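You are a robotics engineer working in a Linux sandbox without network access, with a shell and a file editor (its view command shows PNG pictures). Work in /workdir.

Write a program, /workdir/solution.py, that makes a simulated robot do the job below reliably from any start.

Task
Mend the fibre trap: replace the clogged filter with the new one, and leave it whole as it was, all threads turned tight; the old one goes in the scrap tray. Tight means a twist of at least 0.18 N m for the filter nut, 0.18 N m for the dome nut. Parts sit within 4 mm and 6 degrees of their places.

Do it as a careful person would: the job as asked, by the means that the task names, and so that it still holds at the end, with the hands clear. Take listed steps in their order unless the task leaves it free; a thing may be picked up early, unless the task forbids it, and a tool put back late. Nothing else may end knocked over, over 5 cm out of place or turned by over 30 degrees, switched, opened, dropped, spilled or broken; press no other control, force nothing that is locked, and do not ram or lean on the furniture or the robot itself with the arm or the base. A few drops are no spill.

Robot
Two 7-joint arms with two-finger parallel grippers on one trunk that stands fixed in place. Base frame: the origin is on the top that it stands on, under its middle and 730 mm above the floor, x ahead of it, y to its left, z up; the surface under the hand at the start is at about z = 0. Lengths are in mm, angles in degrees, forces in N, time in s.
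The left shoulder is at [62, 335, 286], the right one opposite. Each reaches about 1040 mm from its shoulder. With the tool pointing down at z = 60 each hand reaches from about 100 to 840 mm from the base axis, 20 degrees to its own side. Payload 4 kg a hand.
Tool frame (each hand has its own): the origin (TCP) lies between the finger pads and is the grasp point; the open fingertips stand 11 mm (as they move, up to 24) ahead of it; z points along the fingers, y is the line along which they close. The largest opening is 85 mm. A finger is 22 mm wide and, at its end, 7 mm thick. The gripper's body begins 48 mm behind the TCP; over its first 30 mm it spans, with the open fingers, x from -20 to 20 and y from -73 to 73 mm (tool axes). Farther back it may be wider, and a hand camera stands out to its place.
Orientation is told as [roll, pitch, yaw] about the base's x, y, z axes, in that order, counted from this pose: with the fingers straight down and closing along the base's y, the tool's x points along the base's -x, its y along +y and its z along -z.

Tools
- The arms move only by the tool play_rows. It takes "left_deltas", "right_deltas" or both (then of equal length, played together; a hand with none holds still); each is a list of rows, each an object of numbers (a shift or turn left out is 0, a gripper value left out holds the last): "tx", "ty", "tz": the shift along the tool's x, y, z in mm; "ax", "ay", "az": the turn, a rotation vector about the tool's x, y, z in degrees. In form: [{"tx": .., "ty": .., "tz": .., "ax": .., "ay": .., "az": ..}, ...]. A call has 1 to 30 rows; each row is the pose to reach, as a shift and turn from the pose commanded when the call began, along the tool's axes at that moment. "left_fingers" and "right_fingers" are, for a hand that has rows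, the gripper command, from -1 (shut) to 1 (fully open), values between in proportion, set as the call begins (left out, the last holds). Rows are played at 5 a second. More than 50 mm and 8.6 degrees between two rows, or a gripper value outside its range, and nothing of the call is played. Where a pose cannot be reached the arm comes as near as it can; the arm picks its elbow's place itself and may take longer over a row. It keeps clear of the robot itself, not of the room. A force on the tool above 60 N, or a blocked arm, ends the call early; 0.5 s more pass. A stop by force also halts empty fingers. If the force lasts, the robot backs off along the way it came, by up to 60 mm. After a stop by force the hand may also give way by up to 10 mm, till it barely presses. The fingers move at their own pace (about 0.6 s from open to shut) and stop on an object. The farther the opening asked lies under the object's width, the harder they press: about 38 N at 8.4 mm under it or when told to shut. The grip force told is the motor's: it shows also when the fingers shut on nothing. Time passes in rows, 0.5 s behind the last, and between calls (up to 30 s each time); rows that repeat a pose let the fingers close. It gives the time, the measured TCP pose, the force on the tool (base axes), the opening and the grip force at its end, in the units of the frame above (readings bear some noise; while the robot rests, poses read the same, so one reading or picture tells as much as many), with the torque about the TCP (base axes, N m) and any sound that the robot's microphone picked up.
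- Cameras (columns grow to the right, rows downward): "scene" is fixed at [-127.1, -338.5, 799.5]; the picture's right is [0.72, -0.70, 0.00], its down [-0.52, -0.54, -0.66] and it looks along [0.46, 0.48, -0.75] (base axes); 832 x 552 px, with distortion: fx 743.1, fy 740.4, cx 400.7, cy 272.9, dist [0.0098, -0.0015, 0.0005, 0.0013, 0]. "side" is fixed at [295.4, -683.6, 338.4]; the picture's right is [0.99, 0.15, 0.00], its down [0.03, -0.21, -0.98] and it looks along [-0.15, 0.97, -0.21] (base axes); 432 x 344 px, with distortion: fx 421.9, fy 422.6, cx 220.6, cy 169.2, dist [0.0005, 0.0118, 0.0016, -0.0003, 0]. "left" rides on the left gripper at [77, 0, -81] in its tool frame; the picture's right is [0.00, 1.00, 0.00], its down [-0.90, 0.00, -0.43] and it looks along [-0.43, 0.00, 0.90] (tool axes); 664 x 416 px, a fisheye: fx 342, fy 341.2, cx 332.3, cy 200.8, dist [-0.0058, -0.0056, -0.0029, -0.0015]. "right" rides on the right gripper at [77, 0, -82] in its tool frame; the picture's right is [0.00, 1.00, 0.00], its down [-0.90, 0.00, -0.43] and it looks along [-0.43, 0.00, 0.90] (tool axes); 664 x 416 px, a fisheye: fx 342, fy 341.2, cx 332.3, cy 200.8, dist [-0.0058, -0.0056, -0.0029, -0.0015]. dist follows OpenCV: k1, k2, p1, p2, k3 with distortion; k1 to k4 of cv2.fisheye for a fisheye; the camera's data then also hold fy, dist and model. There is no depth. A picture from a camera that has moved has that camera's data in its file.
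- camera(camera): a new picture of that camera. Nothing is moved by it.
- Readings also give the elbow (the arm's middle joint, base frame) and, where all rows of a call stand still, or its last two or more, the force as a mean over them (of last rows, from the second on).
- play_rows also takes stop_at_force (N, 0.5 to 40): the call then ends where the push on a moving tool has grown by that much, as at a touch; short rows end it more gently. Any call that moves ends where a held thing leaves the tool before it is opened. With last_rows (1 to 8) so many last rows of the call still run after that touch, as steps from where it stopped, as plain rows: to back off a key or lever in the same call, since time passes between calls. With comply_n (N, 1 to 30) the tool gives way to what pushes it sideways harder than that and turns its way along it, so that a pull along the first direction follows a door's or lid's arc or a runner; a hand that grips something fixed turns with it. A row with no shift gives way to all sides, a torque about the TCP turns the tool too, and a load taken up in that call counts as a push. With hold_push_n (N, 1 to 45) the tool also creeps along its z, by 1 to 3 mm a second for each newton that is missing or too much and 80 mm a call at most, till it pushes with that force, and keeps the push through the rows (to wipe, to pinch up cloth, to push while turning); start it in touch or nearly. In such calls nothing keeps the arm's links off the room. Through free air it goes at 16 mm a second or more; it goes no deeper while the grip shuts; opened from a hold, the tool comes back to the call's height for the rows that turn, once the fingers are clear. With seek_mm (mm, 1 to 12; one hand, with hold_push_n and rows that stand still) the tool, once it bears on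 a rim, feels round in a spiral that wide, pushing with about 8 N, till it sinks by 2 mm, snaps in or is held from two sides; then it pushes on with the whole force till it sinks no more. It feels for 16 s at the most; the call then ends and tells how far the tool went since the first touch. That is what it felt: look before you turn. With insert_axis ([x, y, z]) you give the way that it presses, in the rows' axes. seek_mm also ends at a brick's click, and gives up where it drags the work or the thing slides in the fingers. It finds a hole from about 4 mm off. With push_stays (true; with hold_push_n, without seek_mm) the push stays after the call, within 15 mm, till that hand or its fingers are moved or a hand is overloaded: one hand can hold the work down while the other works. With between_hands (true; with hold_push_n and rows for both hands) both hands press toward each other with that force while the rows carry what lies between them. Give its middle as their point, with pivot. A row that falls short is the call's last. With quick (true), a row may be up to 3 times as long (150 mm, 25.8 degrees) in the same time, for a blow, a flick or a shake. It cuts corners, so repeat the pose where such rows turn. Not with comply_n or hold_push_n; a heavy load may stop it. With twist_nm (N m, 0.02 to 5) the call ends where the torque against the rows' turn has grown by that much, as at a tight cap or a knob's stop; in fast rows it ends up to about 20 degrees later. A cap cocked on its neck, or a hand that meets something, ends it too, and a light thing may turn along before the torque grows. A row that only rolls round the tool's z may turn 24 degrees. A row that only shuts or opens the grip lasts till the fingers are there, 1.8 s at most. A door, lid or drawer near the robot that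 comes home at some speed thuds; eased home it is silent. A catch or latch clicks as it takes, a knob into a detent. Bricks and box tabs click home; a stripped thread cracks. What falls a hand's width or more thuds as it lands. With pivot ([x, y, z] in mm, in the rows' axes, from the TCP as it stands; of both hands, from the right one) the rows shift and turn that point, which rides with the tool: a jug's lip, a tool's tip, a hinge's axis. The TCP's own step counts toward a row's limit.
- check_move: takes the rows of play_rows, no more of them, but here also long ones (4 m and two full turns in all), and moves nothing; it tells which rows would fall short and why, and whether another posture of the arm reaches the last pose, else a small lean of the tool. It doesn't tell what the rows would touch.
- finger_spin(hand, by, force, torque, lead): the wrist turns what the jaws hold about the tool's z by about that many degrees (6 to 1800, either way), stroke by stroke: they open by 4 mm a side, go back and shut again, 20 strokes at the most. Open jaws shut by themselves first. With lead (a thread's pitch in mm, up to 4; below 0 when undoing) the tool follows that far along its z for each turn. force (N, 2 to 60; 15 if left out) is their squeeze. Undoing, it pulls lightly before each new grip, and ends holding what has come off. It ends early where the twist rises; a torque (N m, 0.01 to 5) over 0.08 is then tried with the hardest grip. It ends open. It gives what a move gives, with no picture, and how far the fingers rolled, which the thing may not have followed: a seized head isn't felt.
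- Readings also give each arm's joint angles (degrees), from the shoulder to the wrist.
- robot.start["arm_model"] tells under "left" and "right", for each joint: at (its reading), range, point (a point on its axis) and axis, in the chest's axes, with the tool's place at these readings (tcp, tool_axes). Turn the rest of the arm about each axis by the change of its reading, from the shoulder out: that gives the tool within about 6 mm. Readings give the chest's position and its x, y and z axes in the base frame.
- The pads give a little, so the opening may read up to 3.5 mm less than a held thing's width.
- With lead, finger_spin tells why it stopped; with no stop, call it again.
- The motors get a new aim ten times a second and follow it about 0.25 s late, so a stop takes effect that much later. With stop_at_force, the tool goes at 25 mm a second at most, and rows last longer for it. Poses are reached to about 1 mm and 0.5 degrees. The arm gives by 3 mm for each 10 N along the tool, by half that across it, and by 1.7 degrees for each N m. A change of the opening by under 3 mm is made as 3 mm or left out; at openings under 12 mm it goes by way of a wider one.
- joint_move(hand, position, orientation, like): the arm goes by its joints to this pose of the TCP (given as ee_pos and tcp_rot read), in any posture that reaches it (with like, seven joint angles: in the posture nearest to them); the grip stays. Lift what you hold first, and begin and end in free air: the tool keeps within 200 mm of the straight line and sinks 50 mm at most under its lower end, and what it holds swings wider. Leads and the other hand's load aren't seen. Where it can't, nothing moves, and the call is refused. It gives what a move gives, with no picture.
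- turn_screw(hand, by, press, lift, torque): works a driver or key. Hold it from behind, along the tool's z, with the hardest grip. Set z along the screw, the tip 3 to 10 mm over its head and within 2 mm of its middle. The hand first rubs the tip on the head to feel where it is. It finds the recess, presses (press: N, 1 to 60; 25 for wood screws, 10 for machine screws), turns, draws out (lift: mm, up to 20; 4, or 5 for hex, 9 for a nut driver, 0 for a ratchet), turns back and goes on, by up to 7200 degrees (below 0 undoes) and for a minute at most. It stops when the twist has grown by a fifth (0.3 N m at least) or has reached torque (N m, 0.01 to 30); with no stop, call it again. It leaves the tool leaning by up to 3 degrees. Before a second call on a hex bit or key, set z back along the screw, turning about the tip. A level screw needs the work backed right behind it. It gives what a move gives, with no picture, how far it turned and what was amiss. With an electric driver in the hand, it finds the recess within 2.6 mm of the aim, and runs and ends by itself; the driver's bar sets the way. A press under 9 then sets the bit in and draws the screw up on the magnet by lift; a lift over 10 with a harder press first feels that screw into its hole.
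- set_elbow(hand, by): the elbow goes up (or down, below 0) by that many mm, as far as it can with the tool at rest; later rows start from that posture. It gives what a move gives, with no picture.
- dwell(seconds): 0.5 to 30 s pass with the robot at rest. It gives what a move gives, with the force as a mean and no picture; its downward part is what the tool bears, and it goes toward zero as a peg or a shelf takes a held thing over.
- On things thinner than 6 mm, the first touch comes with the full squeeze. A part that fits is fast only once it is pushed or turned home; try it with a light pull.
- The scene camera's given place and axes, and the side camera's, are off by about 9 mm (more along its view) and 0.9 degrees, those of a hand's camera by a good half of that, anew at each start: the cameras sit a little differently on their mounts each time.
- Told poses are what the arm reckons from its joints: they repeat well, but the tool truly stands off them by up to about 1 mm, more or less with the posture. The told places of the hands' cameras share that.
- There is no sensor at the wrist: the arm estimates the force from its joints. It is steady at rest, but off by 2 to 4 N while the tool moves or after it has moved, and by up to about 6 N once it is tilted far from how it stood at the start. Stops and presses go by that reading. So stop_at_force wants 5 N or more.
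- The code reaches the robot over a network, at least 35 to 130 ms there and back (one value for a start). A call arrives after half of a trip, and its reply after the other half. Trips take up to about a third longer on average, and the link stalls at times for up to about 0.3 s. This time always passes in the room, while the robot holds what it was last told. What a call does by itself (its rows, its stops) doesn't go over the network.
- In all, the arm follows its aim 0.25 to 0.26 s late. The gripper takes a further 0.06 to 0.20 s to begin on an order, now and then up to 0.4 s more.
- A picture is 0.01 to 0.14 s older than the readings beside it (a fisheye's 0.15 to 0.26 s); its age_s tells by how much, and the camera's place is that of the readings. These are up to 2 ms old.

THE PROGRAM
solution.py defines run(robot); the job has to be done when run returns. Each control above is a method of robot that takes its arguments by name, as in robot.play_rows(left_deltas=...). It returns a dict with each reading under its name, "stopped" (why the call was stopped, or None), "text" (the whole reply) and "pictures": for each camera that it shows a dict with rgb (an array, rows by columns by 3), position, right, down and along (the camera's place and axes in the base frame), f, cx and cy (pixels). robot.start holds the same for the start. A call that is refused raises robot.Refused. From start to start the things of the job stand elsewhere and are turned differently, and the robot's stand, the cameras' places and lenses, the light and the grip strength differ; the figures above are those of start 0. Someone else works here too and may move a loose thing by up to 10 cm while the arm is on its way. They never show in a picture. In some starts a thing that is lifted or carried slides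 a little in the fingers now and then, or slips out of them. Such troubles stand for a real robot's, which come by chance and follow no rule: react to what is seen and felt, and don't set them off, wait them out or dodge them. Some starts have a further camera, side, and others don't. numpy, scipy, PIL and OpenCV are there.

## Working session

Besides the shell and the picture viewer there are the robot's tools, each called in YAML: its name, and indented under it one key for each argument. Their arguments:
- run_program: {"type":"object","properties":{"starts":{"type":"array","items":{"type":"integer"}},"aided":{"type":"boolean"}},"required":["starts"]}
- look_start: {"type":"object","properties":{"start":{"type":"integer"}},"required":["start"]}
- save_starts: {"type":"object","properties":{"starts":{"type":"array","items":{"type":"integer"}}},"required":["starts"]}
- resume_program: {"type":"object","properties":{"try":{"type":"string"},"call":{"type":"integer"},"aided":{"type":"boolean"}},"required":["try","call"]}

Start 0 reads:
t: 0.0
left_ee_pos: [326.1, 185.6, 371.9]
left_tcp_rot: [0.1, 0.1, 0.0]
left_force: [-0.1, 0.1, 0.1]
left_ft_torque: [0.0, -0.02, 0.01]
left_finger_gap: 85.1
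left_grasp_force: 0.0
left_joint angles: [22.4, -1.1, -5.8, 95.7, -0.1, 85.6, 151.9]
left_elbow: [53.9, 338.0, 707.2]
right_ee_pos: [368.0, -77.6, 372.2]
right_tcp_rot: [0.0, 0.0, 0.0]
right_force: [0.0, -0.4, -0.1]
right_ft_torque: [0.06, 0.02, 0.0]
right_finger_gap: 85.1
right_grasp_force: 0.1
right_joint angles: [27.1, 12.3, -15.6, 81.0, 3.3, 87.1, 137.5]
right_elbow: [140.9, -294.9, 697.1]
chest position: [-0.1, -0.2, 285.7]
chest axes: [[1.0, 0.0004, 0.0], [-0.0004, 1.0, 0.0], [0.0, 0.0, 1.0]]
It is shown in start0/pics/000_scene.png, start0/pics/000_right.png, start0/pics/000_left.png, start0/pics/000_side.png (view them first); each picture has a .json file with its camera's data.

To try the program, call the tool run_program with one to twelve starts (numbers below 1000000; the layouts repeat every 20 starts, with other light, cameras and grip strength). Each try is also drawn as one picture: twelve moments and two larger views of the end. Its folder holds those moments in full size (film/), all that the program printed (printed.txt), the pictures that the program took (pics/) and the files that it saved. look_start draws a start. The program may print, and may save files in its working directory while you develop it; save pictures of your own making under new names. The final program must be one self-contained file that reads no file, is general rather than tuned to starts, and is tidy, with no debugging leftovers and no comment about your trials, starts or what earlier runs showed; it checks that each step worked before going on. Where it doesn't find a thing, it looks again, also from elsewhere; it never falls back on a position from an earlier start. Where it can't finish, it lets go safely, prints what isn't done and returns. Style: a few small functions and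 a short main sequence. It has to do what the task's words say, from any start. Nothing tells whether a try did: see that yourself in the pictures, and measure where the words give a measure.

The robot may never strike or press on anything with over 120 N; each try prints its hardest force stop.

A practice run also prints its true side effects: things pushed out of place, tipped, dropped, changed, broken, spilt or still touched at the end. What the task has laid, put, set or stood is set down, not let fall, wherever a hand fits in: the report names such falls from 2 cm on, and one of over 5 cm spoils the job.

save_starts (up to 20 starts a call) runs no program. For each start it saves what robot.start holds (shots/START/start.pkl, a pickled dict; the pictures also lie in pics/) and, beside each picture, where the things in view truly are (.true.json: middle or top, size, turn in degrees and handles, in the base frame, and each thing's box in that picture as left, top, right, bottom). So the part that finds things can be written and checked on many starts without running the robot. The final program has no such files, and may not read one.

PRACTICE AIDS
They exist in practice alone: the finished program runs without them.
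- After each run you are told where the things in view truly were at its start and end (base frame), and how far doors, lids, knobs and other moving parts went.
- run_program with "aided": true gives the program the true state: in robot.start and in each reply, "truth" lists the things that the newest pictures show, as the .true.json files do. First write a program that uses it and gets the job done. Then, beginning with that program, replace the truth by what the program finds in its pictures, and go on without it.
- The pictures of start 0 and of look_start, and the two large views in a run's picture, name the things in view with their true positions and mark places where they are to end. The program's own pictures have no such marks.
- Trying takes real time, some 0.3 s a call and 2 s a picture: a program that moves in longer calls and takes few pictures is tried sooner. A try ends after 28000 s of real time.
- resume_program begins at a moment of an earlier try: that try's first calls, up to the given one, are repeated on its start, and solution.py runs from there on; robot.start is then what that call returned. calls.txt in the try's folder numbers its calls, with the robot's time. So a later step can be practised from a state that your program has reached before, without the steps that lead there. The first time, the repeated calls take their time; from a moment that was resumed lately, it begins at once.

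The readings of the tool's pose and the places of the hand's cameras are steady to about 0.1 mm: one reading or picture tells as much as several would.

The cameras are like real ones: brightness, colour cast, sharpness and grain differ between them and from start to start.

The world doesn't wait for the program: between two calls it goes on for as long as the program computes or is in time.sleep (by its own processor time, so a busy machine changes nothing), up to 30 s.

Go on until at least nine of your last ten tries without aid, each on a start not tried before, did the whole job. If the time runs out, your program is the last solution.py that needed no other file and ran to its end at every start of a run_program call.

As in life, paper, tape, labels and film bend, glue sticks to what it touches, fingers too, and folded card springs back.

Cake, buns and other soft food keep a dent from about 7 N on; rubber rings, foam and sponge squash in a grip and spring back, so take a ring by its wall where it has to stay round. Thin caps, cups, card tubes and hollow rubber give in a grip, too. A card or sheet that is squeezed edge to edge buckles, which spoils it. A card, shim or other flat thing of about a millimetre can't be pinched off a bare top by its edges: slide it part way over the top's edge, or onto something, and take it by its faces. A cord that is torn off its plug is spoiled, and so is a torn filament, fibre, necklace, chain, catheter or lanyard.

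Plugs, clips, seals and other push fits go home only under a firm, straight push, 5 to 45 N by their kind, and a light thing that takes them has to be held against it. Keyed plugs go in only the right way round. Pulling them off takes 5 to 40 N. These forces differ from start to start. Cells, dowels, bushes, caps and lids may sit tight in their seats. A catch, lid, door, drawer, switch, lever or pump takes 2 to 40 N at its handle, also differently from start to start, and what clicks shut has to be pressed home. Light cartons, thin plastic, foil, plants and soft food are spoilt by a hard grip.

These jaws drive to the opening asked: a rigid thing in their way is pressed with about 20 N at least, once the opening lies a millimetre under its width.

```bash
cd /workdir; ls -laR . | head -50; for f in start0/pics/*.json; do echo $f; cat $f; echo; done; nproc; free -g; python3 -c "import cv2, numpy, scipy; print(cv2.__version__, numpy.__version__, scipy.__version__)"; python3 --version; pip list 2>/dev/null
```

```text
.:
total 16
drwxr-xr-x  4 agent agent 4096 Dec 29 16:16 .
drwxr-xr-x 22 root  root  4096 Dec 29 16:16 ..
drwxr-xr-x  2 agent agent 4096 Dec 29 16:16 pics
drwxr-xr-x  3 agent agent 4096 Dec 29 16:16 start0

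./pics:
total 8
drwxr-xr-x 2 agent agent 4096 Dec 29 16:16 .
drwxr-xr-x 4 agent agent 4096 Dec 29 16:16 ..

./start0:
total 12
drwxr-xr-x 3 agent agent 4096 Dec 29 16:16 .
drwxr-xr-x 4 agent agent 4096 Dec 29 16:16 ..
drwxr-xr-x 2 agent agent 4096 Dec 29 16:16 pics

./start0/pics:
total 1544
drwxr-xr-x 2 agent agent   4096 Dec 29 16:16 .
drwxr-xr-x 3 agent agent   4096 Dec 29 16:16 ..
-rw-r--r-- 1 agent agent    270 Jan  1  1970 000_left.json
-rw-r--r-- 1 agent agent 400999 Jan  1  1970 000_left.png
-rw-r--r-- 1 agent agent    270 Jan  1  1970 000_right.json
-rw-r--r-- 1 agent agent 379458 Jan  1  1970 000_right.png
-rw-r--r-- 1 agent agent    274 Jan  1  1970 000_scene.json
-rw-r--r-- 1 agent agent 560255 Jan  1  1970 000_scene.png
-rw-r--r-- 1 agent agent    272 Jan  1  1970 000_side.json
-rw-r--r-- 1 agent agent 211421 Jan  1  1970 000_side.png
start0/pics/000_left.json
{"position": [249.7, 185.3, 453.3], "right": [-0.0005, 1.0, 0.0027], "down": [0.904, -0.0007, 0.4275], "along": [0.4275, 0.0026, -0.904], "f": 342.0, "cx": 332.3, "cy": 200.8, "fy": 341.2, "dist": [-0.0058, -0.0056, -0.0029, -0.0015], "model": "fisheye", "age_s": 0.208}
start0/pics/000_right.json
{"position": [291.9, -76.5, 453.4], "right": [-0.0017, 1.0, 0.001], "down": [0.9027, 0.0011, 0.4301], "along": [0.4301, 0.0016, -0.9027], "f": 342.0, "cx": 332.3, "cy": 200.8, "fy": 341.2, "dist": [-0.0058, -0.0056, -0.0029, -0.0015], "model": "fisheye", "age_s": 0.206}
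start0/pics/000_scene.json
{"position": [-127.1, -338.5, 799.5], "right": [0.7182, -0.6959, 0.0], "down": [-0.5209, -0.5376, -0.663], "along": [0.4614, 0.4762, -0.7486], "f": 743.1, "cx": 400.7, "cy": 272.9, "fy": 740.4, "dist": [0.0098, -0.0015, 0.0005, 0.0013, 0], "model": "radial", "age_s": 0.023}
start0/pics/000_side.json
{"position": [295.4, -683.6, 338.4], "right": [0.9883, 0.1525, 0.0], "down": [0.0323, -0.2093, -0.9773], "along": [-0.149, 0.9659, -0.2118], "f": 421.9, "cx": 220.6, "cy": 169.2, "fy": 422.6, "dist": [0.0005, 0.0118, 0.0016, -0.0003, 0], "model": "radial", "age_s": 0.041}
2
               total        used        free      shared  buff/cache   available
Mem:               3           0           3           0           0           3
Swap:              0           0           0
4.12.0 2.3.5 1.16.1
Python 3.13.15
```

View /workdir/start0/pics/000_scene.png

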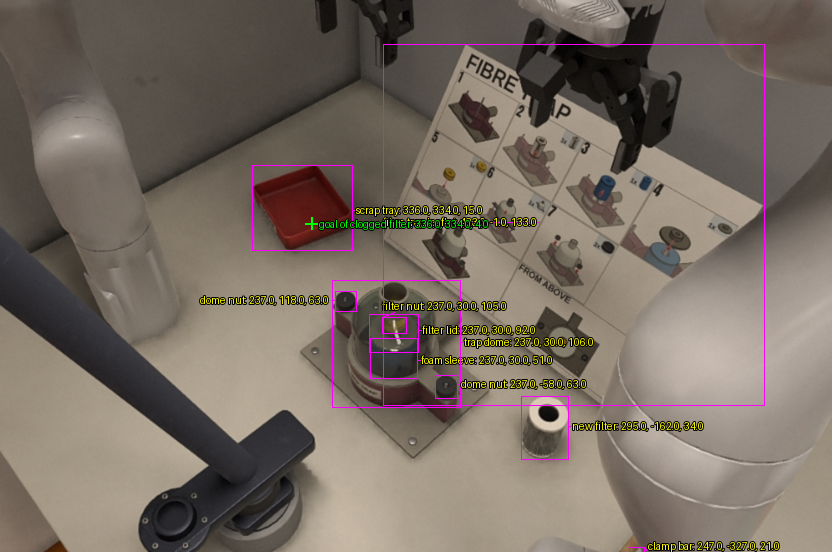

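View /workdir/start0/pics/000_right.png

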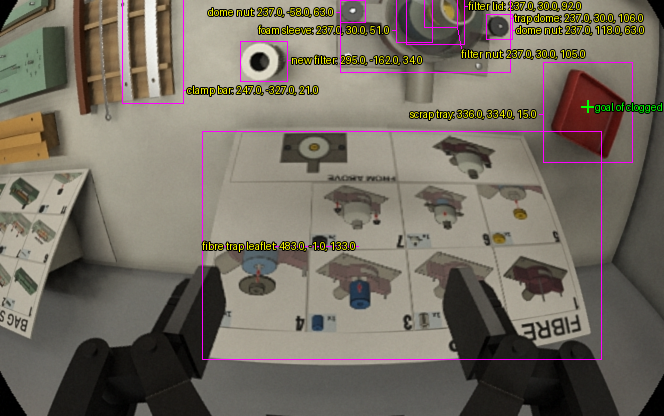

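View /workdir/start0/pics/000_left.png

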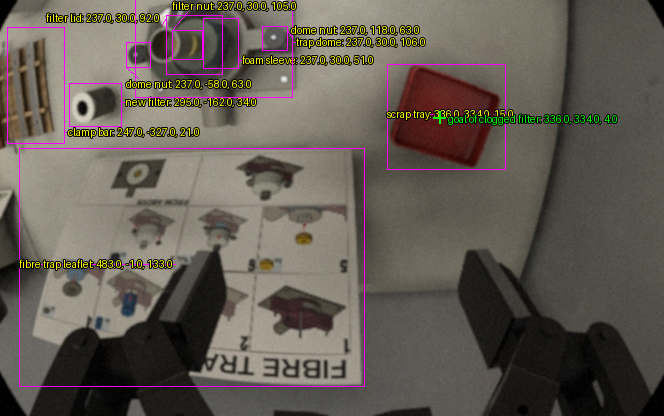

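View /workdir/start0/pics/000_side.png

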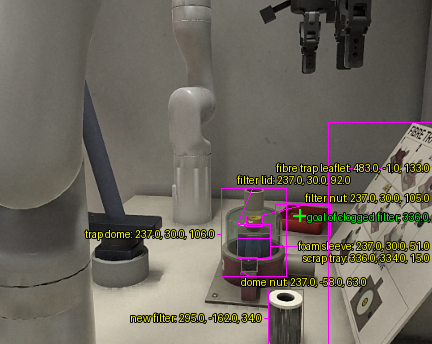

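save_starts:
  starts: [0,1,2,3,4,5,6,7,8,9,10,11,12,13,14,15,16,17,18,19]

```text
shots/0: start.pkl, pics/000_scene.true.json, pics/000_right.true.json, pics/000_left.true.json, pics/000_side.true.json
shots/1: start.pkl, pics/000_scene.true.json, pics/000_right.true.json, pics/000_left.true.json, pics/000_side.true.json
shots/2: start.pkl, pics/000_scene.true.json, pics/000_right.true.json, pics/000_left.true.json, pics/000_side.true.json
shots/3: start.pkl, pics/000_scene.true.json, pics/000_right.true.json, pics/000_left.true.json, pics/000_side.true.json
shots/4: start.pkl, pics/000_scene.true.json, pics/000_right.true.json, pics/000_left.true.json, pics/000_side.true.json
shots/5: start.pkl, pics/000_scene.true.json, pics/000_right.true.json, pics/000_left.true.json, pics/000_side.true.json
shots/6: start.pkl, pics/000_scene.true.json, pics/000_right.true.json, pics/000_left.true.json, pics/000_side.true.json
shots/7: start.pkl, pics/000_scene.true.json, pics/000_right.true.json, pics/000_left.true.json, pics/000_side.true.json
shots/8: start.pkl, pics/000_scene.true.json, pics/000_right.true.json, pics/000_left.true.json, pics/000_side.true.json
shots/9: start.pkl, pics/000_scene.true.json, pics/000_right.true.json, pics/000_left.true.json, pics/000_side.true.json
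shots/10: start.pkl, pics/000_scene.true.json, pics/000_right.true.json, pics/000_left.true.json, pics/000_side.true.json
shots/11: start.pkl, pics/000_scene.true.json, pics/000_right.true.json, pics/000_left.true.json, pics/000_side.true.json
shots/12: start.pkl, pics/000_scene.true.json, pics/000_right.true.json, pics/000_left.true.json, pics/000_side.true.json
shots/13: start.pkl, pics/000_scene.true.json, pics/000_right.true.json, pics/000_left.true.json, pics/000_side.true.json
shots/14: start.pkl, pics/000_scene.true.json, pics/000_right.true.json, pics/000_left.true.json, pics/000_side.true.json
shots/15: start.pkl, pics/000_scene.true.json, pics/000_right.true.json, pics/000_left.true.json, pics/000_side.true.json
shots/16: start.pkl, pics/000_scene.true.json, pics/000_right.true.json, pics/000_left.true.json, pics/000_side.true.json
shots/17: start.pkl, pics/000_scene.true.json, pics/000_right.true.json, pics/000_left.true.json, pics/000_side.true.json
shots/18: start.pkl, pics/000_scene.true.json, pics/000_right.true.json, pics/000_left.true.json, pics/000_side.true.json
shots/19: start.pkl, pics/000_scene.true.json, pics/000_right.true.json, pics/000_left.true.json, pics/000_side.true.json
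```

```bash
cd /workdir; ls shots/0 shots/0/pics; python3 -c "
import json,pickle
for c in ['scene','right','left','side']:
    print(c)
    d=json.load(open(f'shots/0/pics/000_{c}.true.json'))
    if isinstance(d,list):
        for x in d: print(x)
    else: print(d)
s=pickle.load(open('shots/0/start.pkl','rb'))
for k,v in s.items():
    if k=='pictures':
        for c,p in v.items(): print(c,{a:(b.shape if a=='rgb' else b) for a,b in p.items()})
    else: print(k,':',v)
"
```

```text
shots/0:
pics
start.pkl

shots/0/pics:
000_left.json
000_left.png
000_left.true.json
000_right.json
000_right.png
000_right.true.json
000_scene.json
000_scene.png
000_scene.true.json
000_side.json
000_side.png
000_side.true.json
scene
{'time_s': 0.0, 'things': [{'name': 'new filter', 'centre': [295.0, -162.0, 34.0], 'size': [44.0, 44.0, 68.0], 'yaw': 53.0, 'tilt': 0, 'foot_top_z': [0.0, 68.0], 'box': [521, 396, 568, 459]}, {'name': 'foam sleeve', 'centre': [237.0, 30.0, 51.0], 'size': [57.0, 57.0, 69.0], 'yaw': -90.0, 'tilt': 0, 'foot_top_z': [16.0, 85.0], 'box': [370, 338, 417, 378]}, {'name': 'filter lid', 'centre': [237.0, 30.0, 92.0], 'size': [58.0, 58.0, 13.0], 'yaw': -90.0, 'tilt': 0, 'foot_top_z': [85.0, 98.0], 'box': [369, 314, 418, 352]}, {'name': 'trap dome', 'centre': [237.0, 30.0, 106.0], 'size': [202.0, 112.0, 111.0], 'yaw': -90.0, 'tilt': 0, 'foot_top_z': [50.0, 161.0], 'box': [332, 280, 460, 407]}, {'name': 'filter nut', 'centre': [237.0, 30.0, 105.0], 'size': [28.0, 28.0, 14.0], 'yaw': -90.0, 'tilt': 0, 'foot_top_z': [98.0, 112.0], 'box': [382, 317, 406, 333]}, {'name': 'dome nut', 'centre': [237.0, 118.0, 63.0], 'size': [26.0, 26.0, 14.0], 'yaw': -90.0, 'tilt': 0, 'foot_top_z': [56.0, 70.0], 'box': [335, 291, 356, 311]}, {'name': 'dome nut', 'centre': [237.0, -58.0, 63.0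], 'size': [26.0, 26.0, 14.0], 'yaw': -90.0, 'tilt': 0, 'foot_top_z': [56.0, 70.0], 'box': [435, 375, 457, 398]}, {'name': 'scrap tray', 'top': [336.0, 334.0, 4.0], 'size': [124.0, 104.0], 'yaw': -105.0}, {'name': 'fibre trap leaflet', 'centre': [483.0, -1.0, 133.0], 'size': [420.0, 193.0, 265.0], 'yaw': -90.0, 'tilt': 0, 'foot_top_z': [0.0, 265.0], 'box': [383, 44, 764, 405]}, {'name': 'scrap tray', 'centre': [336.0, 334.0, 15.0], 'size': [130.0, 110.0, 30.0], 'yaw': -105.0, 'tilt': 0, 'foot_top_z': [0.0, 30.0], 'box': [252, 165, 352, 250]}, {'name': 'clamp bar', 'centre': [247.0, -327.0, 21.0], 'size': [170.0, 18.0, 5.0], 'yaw': 0.0, 'tilt': 0, 'foot_top_z': [18.0, 23.0], 'box': [629, 547, 644, 560]}]}
right
{'time_s': 0.0, 'things': [{'name': 'new filter', 'centre': [295.0, -162.0, 34.0], 'size': [44.0, 44.0, 68.0], 'yaw': 53.0, 'tilt': 0, 'foot_top_z': [0.0, 68.0], 'box': [240, 41, 287, 81]}, {'name': 'foam sleeve', 'centre': [237.0, 30.0, 51.0], 'size': [57.0, 57.0, 69.0], 'yaw': -90.0, 'tilt': 0, 'foot_top_z': [16.0, 85.0], 'box': [396, -3, 432, 42]}, {'name': 'filter lid', 'centre': [237.0, 30.0, 92.0], 'size': [58.0, 58.0, 13.0], 'yaw': -90.0, 'tilt': 0, 'foot_top_z': [85.0, 98.0], 'box': [406, -14, 464, 44]}, {'name': 'trap dome', 'centre': [237.0, 30.0, 106.0], 'size': [202.0, 112.0, 111.0], 'yaw': -90.0, 'tilt': 0, 'foot_top_z': [50.0, 161.0], 'box': [340, -40, 510, 72]}, {'name': 'filter nut', 'centre': [237.0, 30.0, 105.0], 'size': [28.0, 28.0, 14.0], 'yaw': -90.0, 'tilt': 0, 'foot_top_z': [98.0, 112.0], 'box': [424, -2, 457, 27]}, {'name': 'dome nut', 'centre': [237.0, 118.0, 63.0], 'size': [26.0, 26.0, 14.0], 'yaw': -90.0, 'tilt': 0, 'foot_top_z': [56.0, 70.0], 'box': [486, 14, 512, 39]}, {'name': 'dome nut', 'centre': [237.0, -58.0, 63.0], 'size': [26.0,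 26.0, 14.0], 'yaw': -90.0, 'tilt': 0, 'foot_top_z': [56.0, 70.0], 'box': [340, 0, 365, 22]}, {'name': 'scrap tray', 'top': [336.0, 334.0, 4.0], 'size': [124.0, 104.0], 'yaw': -105.0}, {'name': 'fibre trap leaflet', 'centre': [483.0, -1.0, 133.0], 'size': [420.0, 193.0, 265.0], 'yaw': -90.0, 'tilt': 0, 'foot_top_z': [0.0, 265.0], 'box': [202, 131, 601, 359]}, {'name': 'scrap tray', 'centre': [336.0, 334.0, 15.0], 'size': [130.0, 110.0, 30.0], 'yaw': -105.0, 'tilt': 0, 'foot_top_z': [0.0, 30.0], 'box': [543, 62, 632, 162]}, {'name': 'clamp bar', 'centre': [247.0, -327.0, 21.0], 'size': [170.0, 18.0, 5.0], 'yaw': 0.0, 'tilt': 0, 'foot_top_z': [18.0, 23.0], 'box': [122, -27, 183, 103]}]}
left
{'time_s': 0.0, 'things': [{'name': 'new filter', 'centre': [295.0, -162.0, 34.0], 'size': [44.0, 44.0, 68.0], 'yaw': 53.0, 'tilt': 0, 'foot_top_z': [0.0, 68.0], 'box': [69, 83, 121, 126]}, {'name': 'foam sleeve', 'centre': [237.0, 30.0, 51.0], 'size': [57.0, 57.0, 69.0], 'yaw': -90.0, 'tilt': 0, 'foot_top_z': [16.0, 85.0], 'box': [203, 18, 238, 68]}, {'name': 'filter lid', 'centre': [237.0, 30.0, 92.0], 'size': [58.0, 58.0, 13.0], 'yaw': -90.0, 'tilt': 0, 'foot_top_z': [85.0, 98.0], 'box': [166, 15, 222, 74]}, {'name': 'trap dome', 'centre': [237.0, 30.0, 106.0], 'size': [202.0, 112.0, 111.0], 'yaw': -90.0, 'tilt': 0, 'foot_top_z': [50.0, 161.0], 'box': [135, -13, 292, 97]}, {'name': 'filter nut', 'centre': [237.0, 30.0, 105.0], 'size': [28.0, 28.0, 14.0], 'yaw': -90.0, 'tilt': 0, 'foot_top_z': [98.0, 112.0], 'box': [172, 30, 202, 59]}, {'name': 'dome nut', 'centre': [237.0, 118.0, 63.0], 'size': [26.0, 26.0, 14.0], 'yaw': -90.0, 'tilt': 0, 'foot_top_z': [56.0, 70.0], 'box': [262, 26, 287, 50]}, {'name': 'dome nut', 'centre': [237.0, -58.0, 63.0], 'size': [26.0, 26.0, 14.0], 'yaw': -90.0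, 'tilt': 0, 'foot_top_z': [56.0, 70.0], 'box': [126, 42, 150, 67]}, {'name': 'scrap tray', 'top': [336.0, 334.0, 4.0], 'size': [124.0, 104.0], 'yaw': -105.0}, {'name': 'fibre trap leaflet', 'centre': [483.0, -1.0, 133.0], 'size': [420.0, 193.0, 265.0], 'yaw': -90.0, 'tilt': 0, 'foot_top_z': [0.0, 265.0], 'box': [19, 148, 364, 386]}, {'name': 'scrap tray', 'centre': [336.0, 334.0, 15.0], 'size': [130.0, 110.0, 30.0], 'yaw': -105.0, 'tilt': 0, 'foot_top_z': [0.0, 30.0], 'box': [387, 64, 505, 169]}, {'name': 'clamp bar', 'centre': [247.0, -327.0, 21.0], 'size': [170.0, 18.0, 5.0], 'yaw': 0.0, 'tilt': 0, 'foot_top_z': [18.0, 23.0], 'box': [7, 27, 64, 143]}]}
side
{'time_s': 0.0, 'things': [{'name': 'new filter', 'centre': [295.0, -162.0, 34.0], 'size': [44.0, 44.0, 68.0], 'yaw': 53.0, 'tilt': 0, 'foot_top_z': [0.0, 68.0], 'box': [268, 289, 303, 345]}, {'name': 'foam sleeve', 'centre': [237.0, 30.0, 51.0], 'size': [57.0, 57.0, 69.0], 'yaw': -90.0, 'tilt': 0, 'foot_top_z': [16.0, 85.0], 'box': [237, 233, 270, 258]}, {'name': 'filter lid', 'centre': [237.0, 30.0, 92.0], 'size': [58.0, 58.0, 13.0], 'yaw': -90.0, 'tilt': 0, 'foot_top_z': [85.0, 98.0], 'box': [237, 224, 270, 238]}, {'name': 'trap dome', 'centre': [237.0, 30.0, 106.0], 'size': [202.0, 112.0, 111.0], 'yaw': -90.0, 'tilt': 0, 'foot_top_z': [50.0, 161.0], 'box': [221, 188, 286, 276]}, {'name': 'filter nut', 'centre': [237.0, 30.0, 105.0], 'size': [28.0, 28.0, 14.0], 'yaw': -90.0, 'tilt': 0, 'foot_top_z': [98.0, 112.0], 'box': [246, 215, 262, 226]}, {'name': 'dome nut', 'centre': [237.0, 118.0, 63.0], 'size': [26.0, 26.0, 14.0], 'yaw': -90.0, 'tilt': 0, 'foot_top_z': [56.0, 70.0]}, {'name': 'dome nut', 'centre': [237.0, -58.0, 63.0], 'size': [26.0, 26.0, 14.0], 'yaw': -90.0, 'tilt': 0, 'foot_top_z': [56.0, 70.0], 'box':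 [241, 257, 257, 271]}, {'name': 'scrap tray', 'top': [336.0, 334.0, 4.0], 'size': [124.0, 104.0], 'yaw': -105.0}, {'name': 'fibre trap leaflet', 'centre': [483.0, -1.0, 133.0], 'size': [420.0, 193.0, 265.0], 'yaw': -90.0, 'tilt': 0, 'foot_top_z': [0.0, 265.0], 'box': [328, 122, 442, 346]}, {'name': 'scrap tray', 'centre': [336.0, 334.0, 15.0], 'size': [130.0, 110.0, 30.0], 'yaw': -105.0, 'tilt': 0, 'foot_top_z': [0.0, 30.0], 'box': [275, 204, 330, 235]}, {'name': 'clamp bar', 'centre': [247.0, -327.0, 21.0], 'size': [170.0, 18.0, 5.0], 'yaw': 0.0, 'tilt': 0, 'foot_top_z': [18.0, 23.0]}]}
stopped : None
text : t: 0.0
left_ee_pos: [326.1, 185.6, 371.9]
left_tcp_rot: [0.1, 0.1, 0.0]
left_force: [-0.1, 0.1, 0.1]
left_ft_torque: [0.0, -0.02, 0.01]
left_finger_gap: 85.1
left_grasp_force: 0.0
left_joint angles: [22.4, -1.1, -5.8, 95.7, -0.1, 85.6, 151.9]
left_elbow: [53.9, 338.0, 707.2]
right_ee_pos: [368.0, -77.6, 372.2]
right_tcp_rot: [0.0, 0.0, 0.0]
right_force: [0.0, -0.4, -0.1]
right_ft_torque: [0.06, 0.02, 0.0]
right_finger_gap: 85.1
right_grasp_force: 0.1
right_joint angles: [27.1, 12.3, -15.6, 81.0, 3.3, 87.1, 137.5]
right_elbow: [140.9, -294.9, 697.1]
chest position: [-0.1, -0.2, 285.7]
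chest axes: [[1.0, 0.0004, 0.0], [-0.0004, 1.0, 0.0], [0.0, 0.0, 1.0]]
t : 0.0
left_ee_pos : [326.1, 185.6, 371.9]
left_tcp_rot : [0.1, 0.1, 0.0]
left_force : [-0.1, 0.1, 0.1]
left_ft_torque : [0.0, -0.02, 0.01]
left_finger_gap : 85.1
left_grasp_force : 0.0
left_joint angles : [22.4, -1.1, -5.8, 95.7, -0.1, 85.6, 151.9]
left_elbow : [53.9, 338.0, 707.2]
right_ee_pos : [368.0, -77.6, 372.2]
right_tcp_rot : [0.0, 0.0, 0.0]
right_force : [0.0, -0.4, -0.1]
right_ft_torque : [0.06, 0.02, 0.0]
right_finger_gap : 85.1
right_grasp_force : 0.1
right_joint angles : [27.1, 12.3, -15.6, 81.0, 3.3, 87.1, 137.5]
right_elbow : [140.9, -294.9, 697.1]
chest position : [-0.1, -0.2, 285.7]
chest axes : [[1.0, 0.0004, 0.0], [-0.0004, 1.0, 0.0], [0.0, 0.0, 1.0]]
scene {'position': array([-127.1, -338.5,  799.5]), 'right': array([ 0.7182, -0.6959,  0.    ]), 'down': array([-0.5209, -0.5376, -0.663 ]), 'along': array([ 0.4614,  0.4762, -0.7486]), 'f': 743.1, 'cx': 400.7, 'cy': 272.9, 'fy': 740.4, 'dist': array([ 0.0098, -0.0015,  0.0005,  0.0013,  0.    ]), 'model': 'radial', 'age_s': 0.023, 'rgb': (552, 832, 3)}
right {'position': array([291.9, -76.5, 453.4]), 'right': array([-0.0017,  1.    ,  0.001 ]), 'down': array([0.9027, 0.0011, 0.4301]), 'along': array([ 0.4301,  0.0016, -0.9027]), 'f': 342.0, 'cx': 332.3, 'cy': 200.8, 'fy': 341.2, 'dist': array([-0.0058, -0.0056, -0.0029, -0.0015]), 'model': 'fisheye', 'age_s': 0.206, 'rgb': (416, 664, 3)}
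left {'position': array([249.7, 185.3, 453.3]), 'right': array([-5.0e-04,  1.0e+00,  2.7e-03]), 'down': array([ 9.040e-01, -7.000e-04,  4.275e-01]), 'along': array([ 0.4275,  0.0026, -0.904 ]), 'f': 342.0, 'cx': 332.3, 'cy': 200.8, 'fy': 341.2, 'dist': array([-0.0058, -0.0056, -0.0029, -0.0015]), 'model': 'fisheye', 'age_s': 0.208, 'rgb': (416, 664, 3)}
side {'position': array([ 295.4, -683.6,  338.4]), 'right': array([0.9883, 0.1525, 0.    ]), 'down': array([ 0.0323, -0.2093, -0.9773]), 'along': array([-0.149 ,  0.9659, -0.2118]), 'f': 421.9, 'cx': 220.6, 'cy': 169.2, 'fy': 422.6, 'dist': array([ 0.0005,  0.0118,  0.0016, -0.0003,  0.    ]), 'model': 'radial', 'age_s': 0.041, 'rgb': (344, 432, 3)}
arm_model : {'left': {'at': [22.38, -1.11, -5.76, 95.72, -0.07, 85.56, 151.89], 'range': [[-175.0, 175.0], [-126.0, 126.0], [-175.0, 175.0], [2.0, 145.0], [-175.0, 175.0], [-117.0, 117.0], [-175.0, 175.0]], 'point': [[60.0, 330.0, -128.3], [62.0, 335.0, 0.0], [60.7, 342.4, 210.4], [53.9, 338.4, 420.7], [234.1, 234.8, 403.9], [327.2, 184.9, 395.4], [326.7, 185.0, 227.9]], 'axis': [[0.0, 0.0, -1.0], [0.3807, 0.9247, 0.0], [-0.018, 0.0074, 0.9998], [0.4716, 0.8818, 0.0019], [0.879, -0.4699, -0.0805], [0.4715, 0.8819, 0.0007], [-0.0024, 0.0021, -1.0]], 'slides': [False, False, False, False, False, False, False], 'tcp': [326.3, 185.3, 85.9], 'tool_axes': [[-1.0, 0.0004, 0.0024], [0.0004, 1.0, 0.0021], [-0.0024, 0.0021, -1.0]]}, 'right': {'at': [27.08, 12.33, -15.61, 81.03, 3.31, 87.07, 137.51], 'range': [[-175.0, 175.0], [-126.0, 126.0], [-175.0, 175.0], [2.0, 145.0], [-175.0, 175.0], [-117.0, 117.0], [-175.0, 175.0]], 'point': [[60.0, -330.0, -128.3], [62.4, -334.8, 0.0], [105.4, -320.0, 205.6], [141.1, -294.9, 411.5], [290.3, -149.5, 401.2], [368.1, -77.9, 395.8], [368.1, -77.7,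 228.4]], 'axis': [[0.0, 0.0, 1.0], [-0.4552, 0.8904, 0.0], [-0.1902, -0.0972, -0.9769], [-0.6724, 0.7379, 0.0575], [-0.7362, -0.6748, 0.0508], [-0.6757, 0.7372, -0.0003], [-0.0004, 0.0, 1.0]], 'slides': [False, False, False, False, False, False, False], 'tcp': [368.1, -77.7, 86.3], 'tool_axes': [[-1.0, -0.0003, -0.0004], [-0.0003, 1.0, 0.0], [0.0004, 0.0, -1.0]]}}
```

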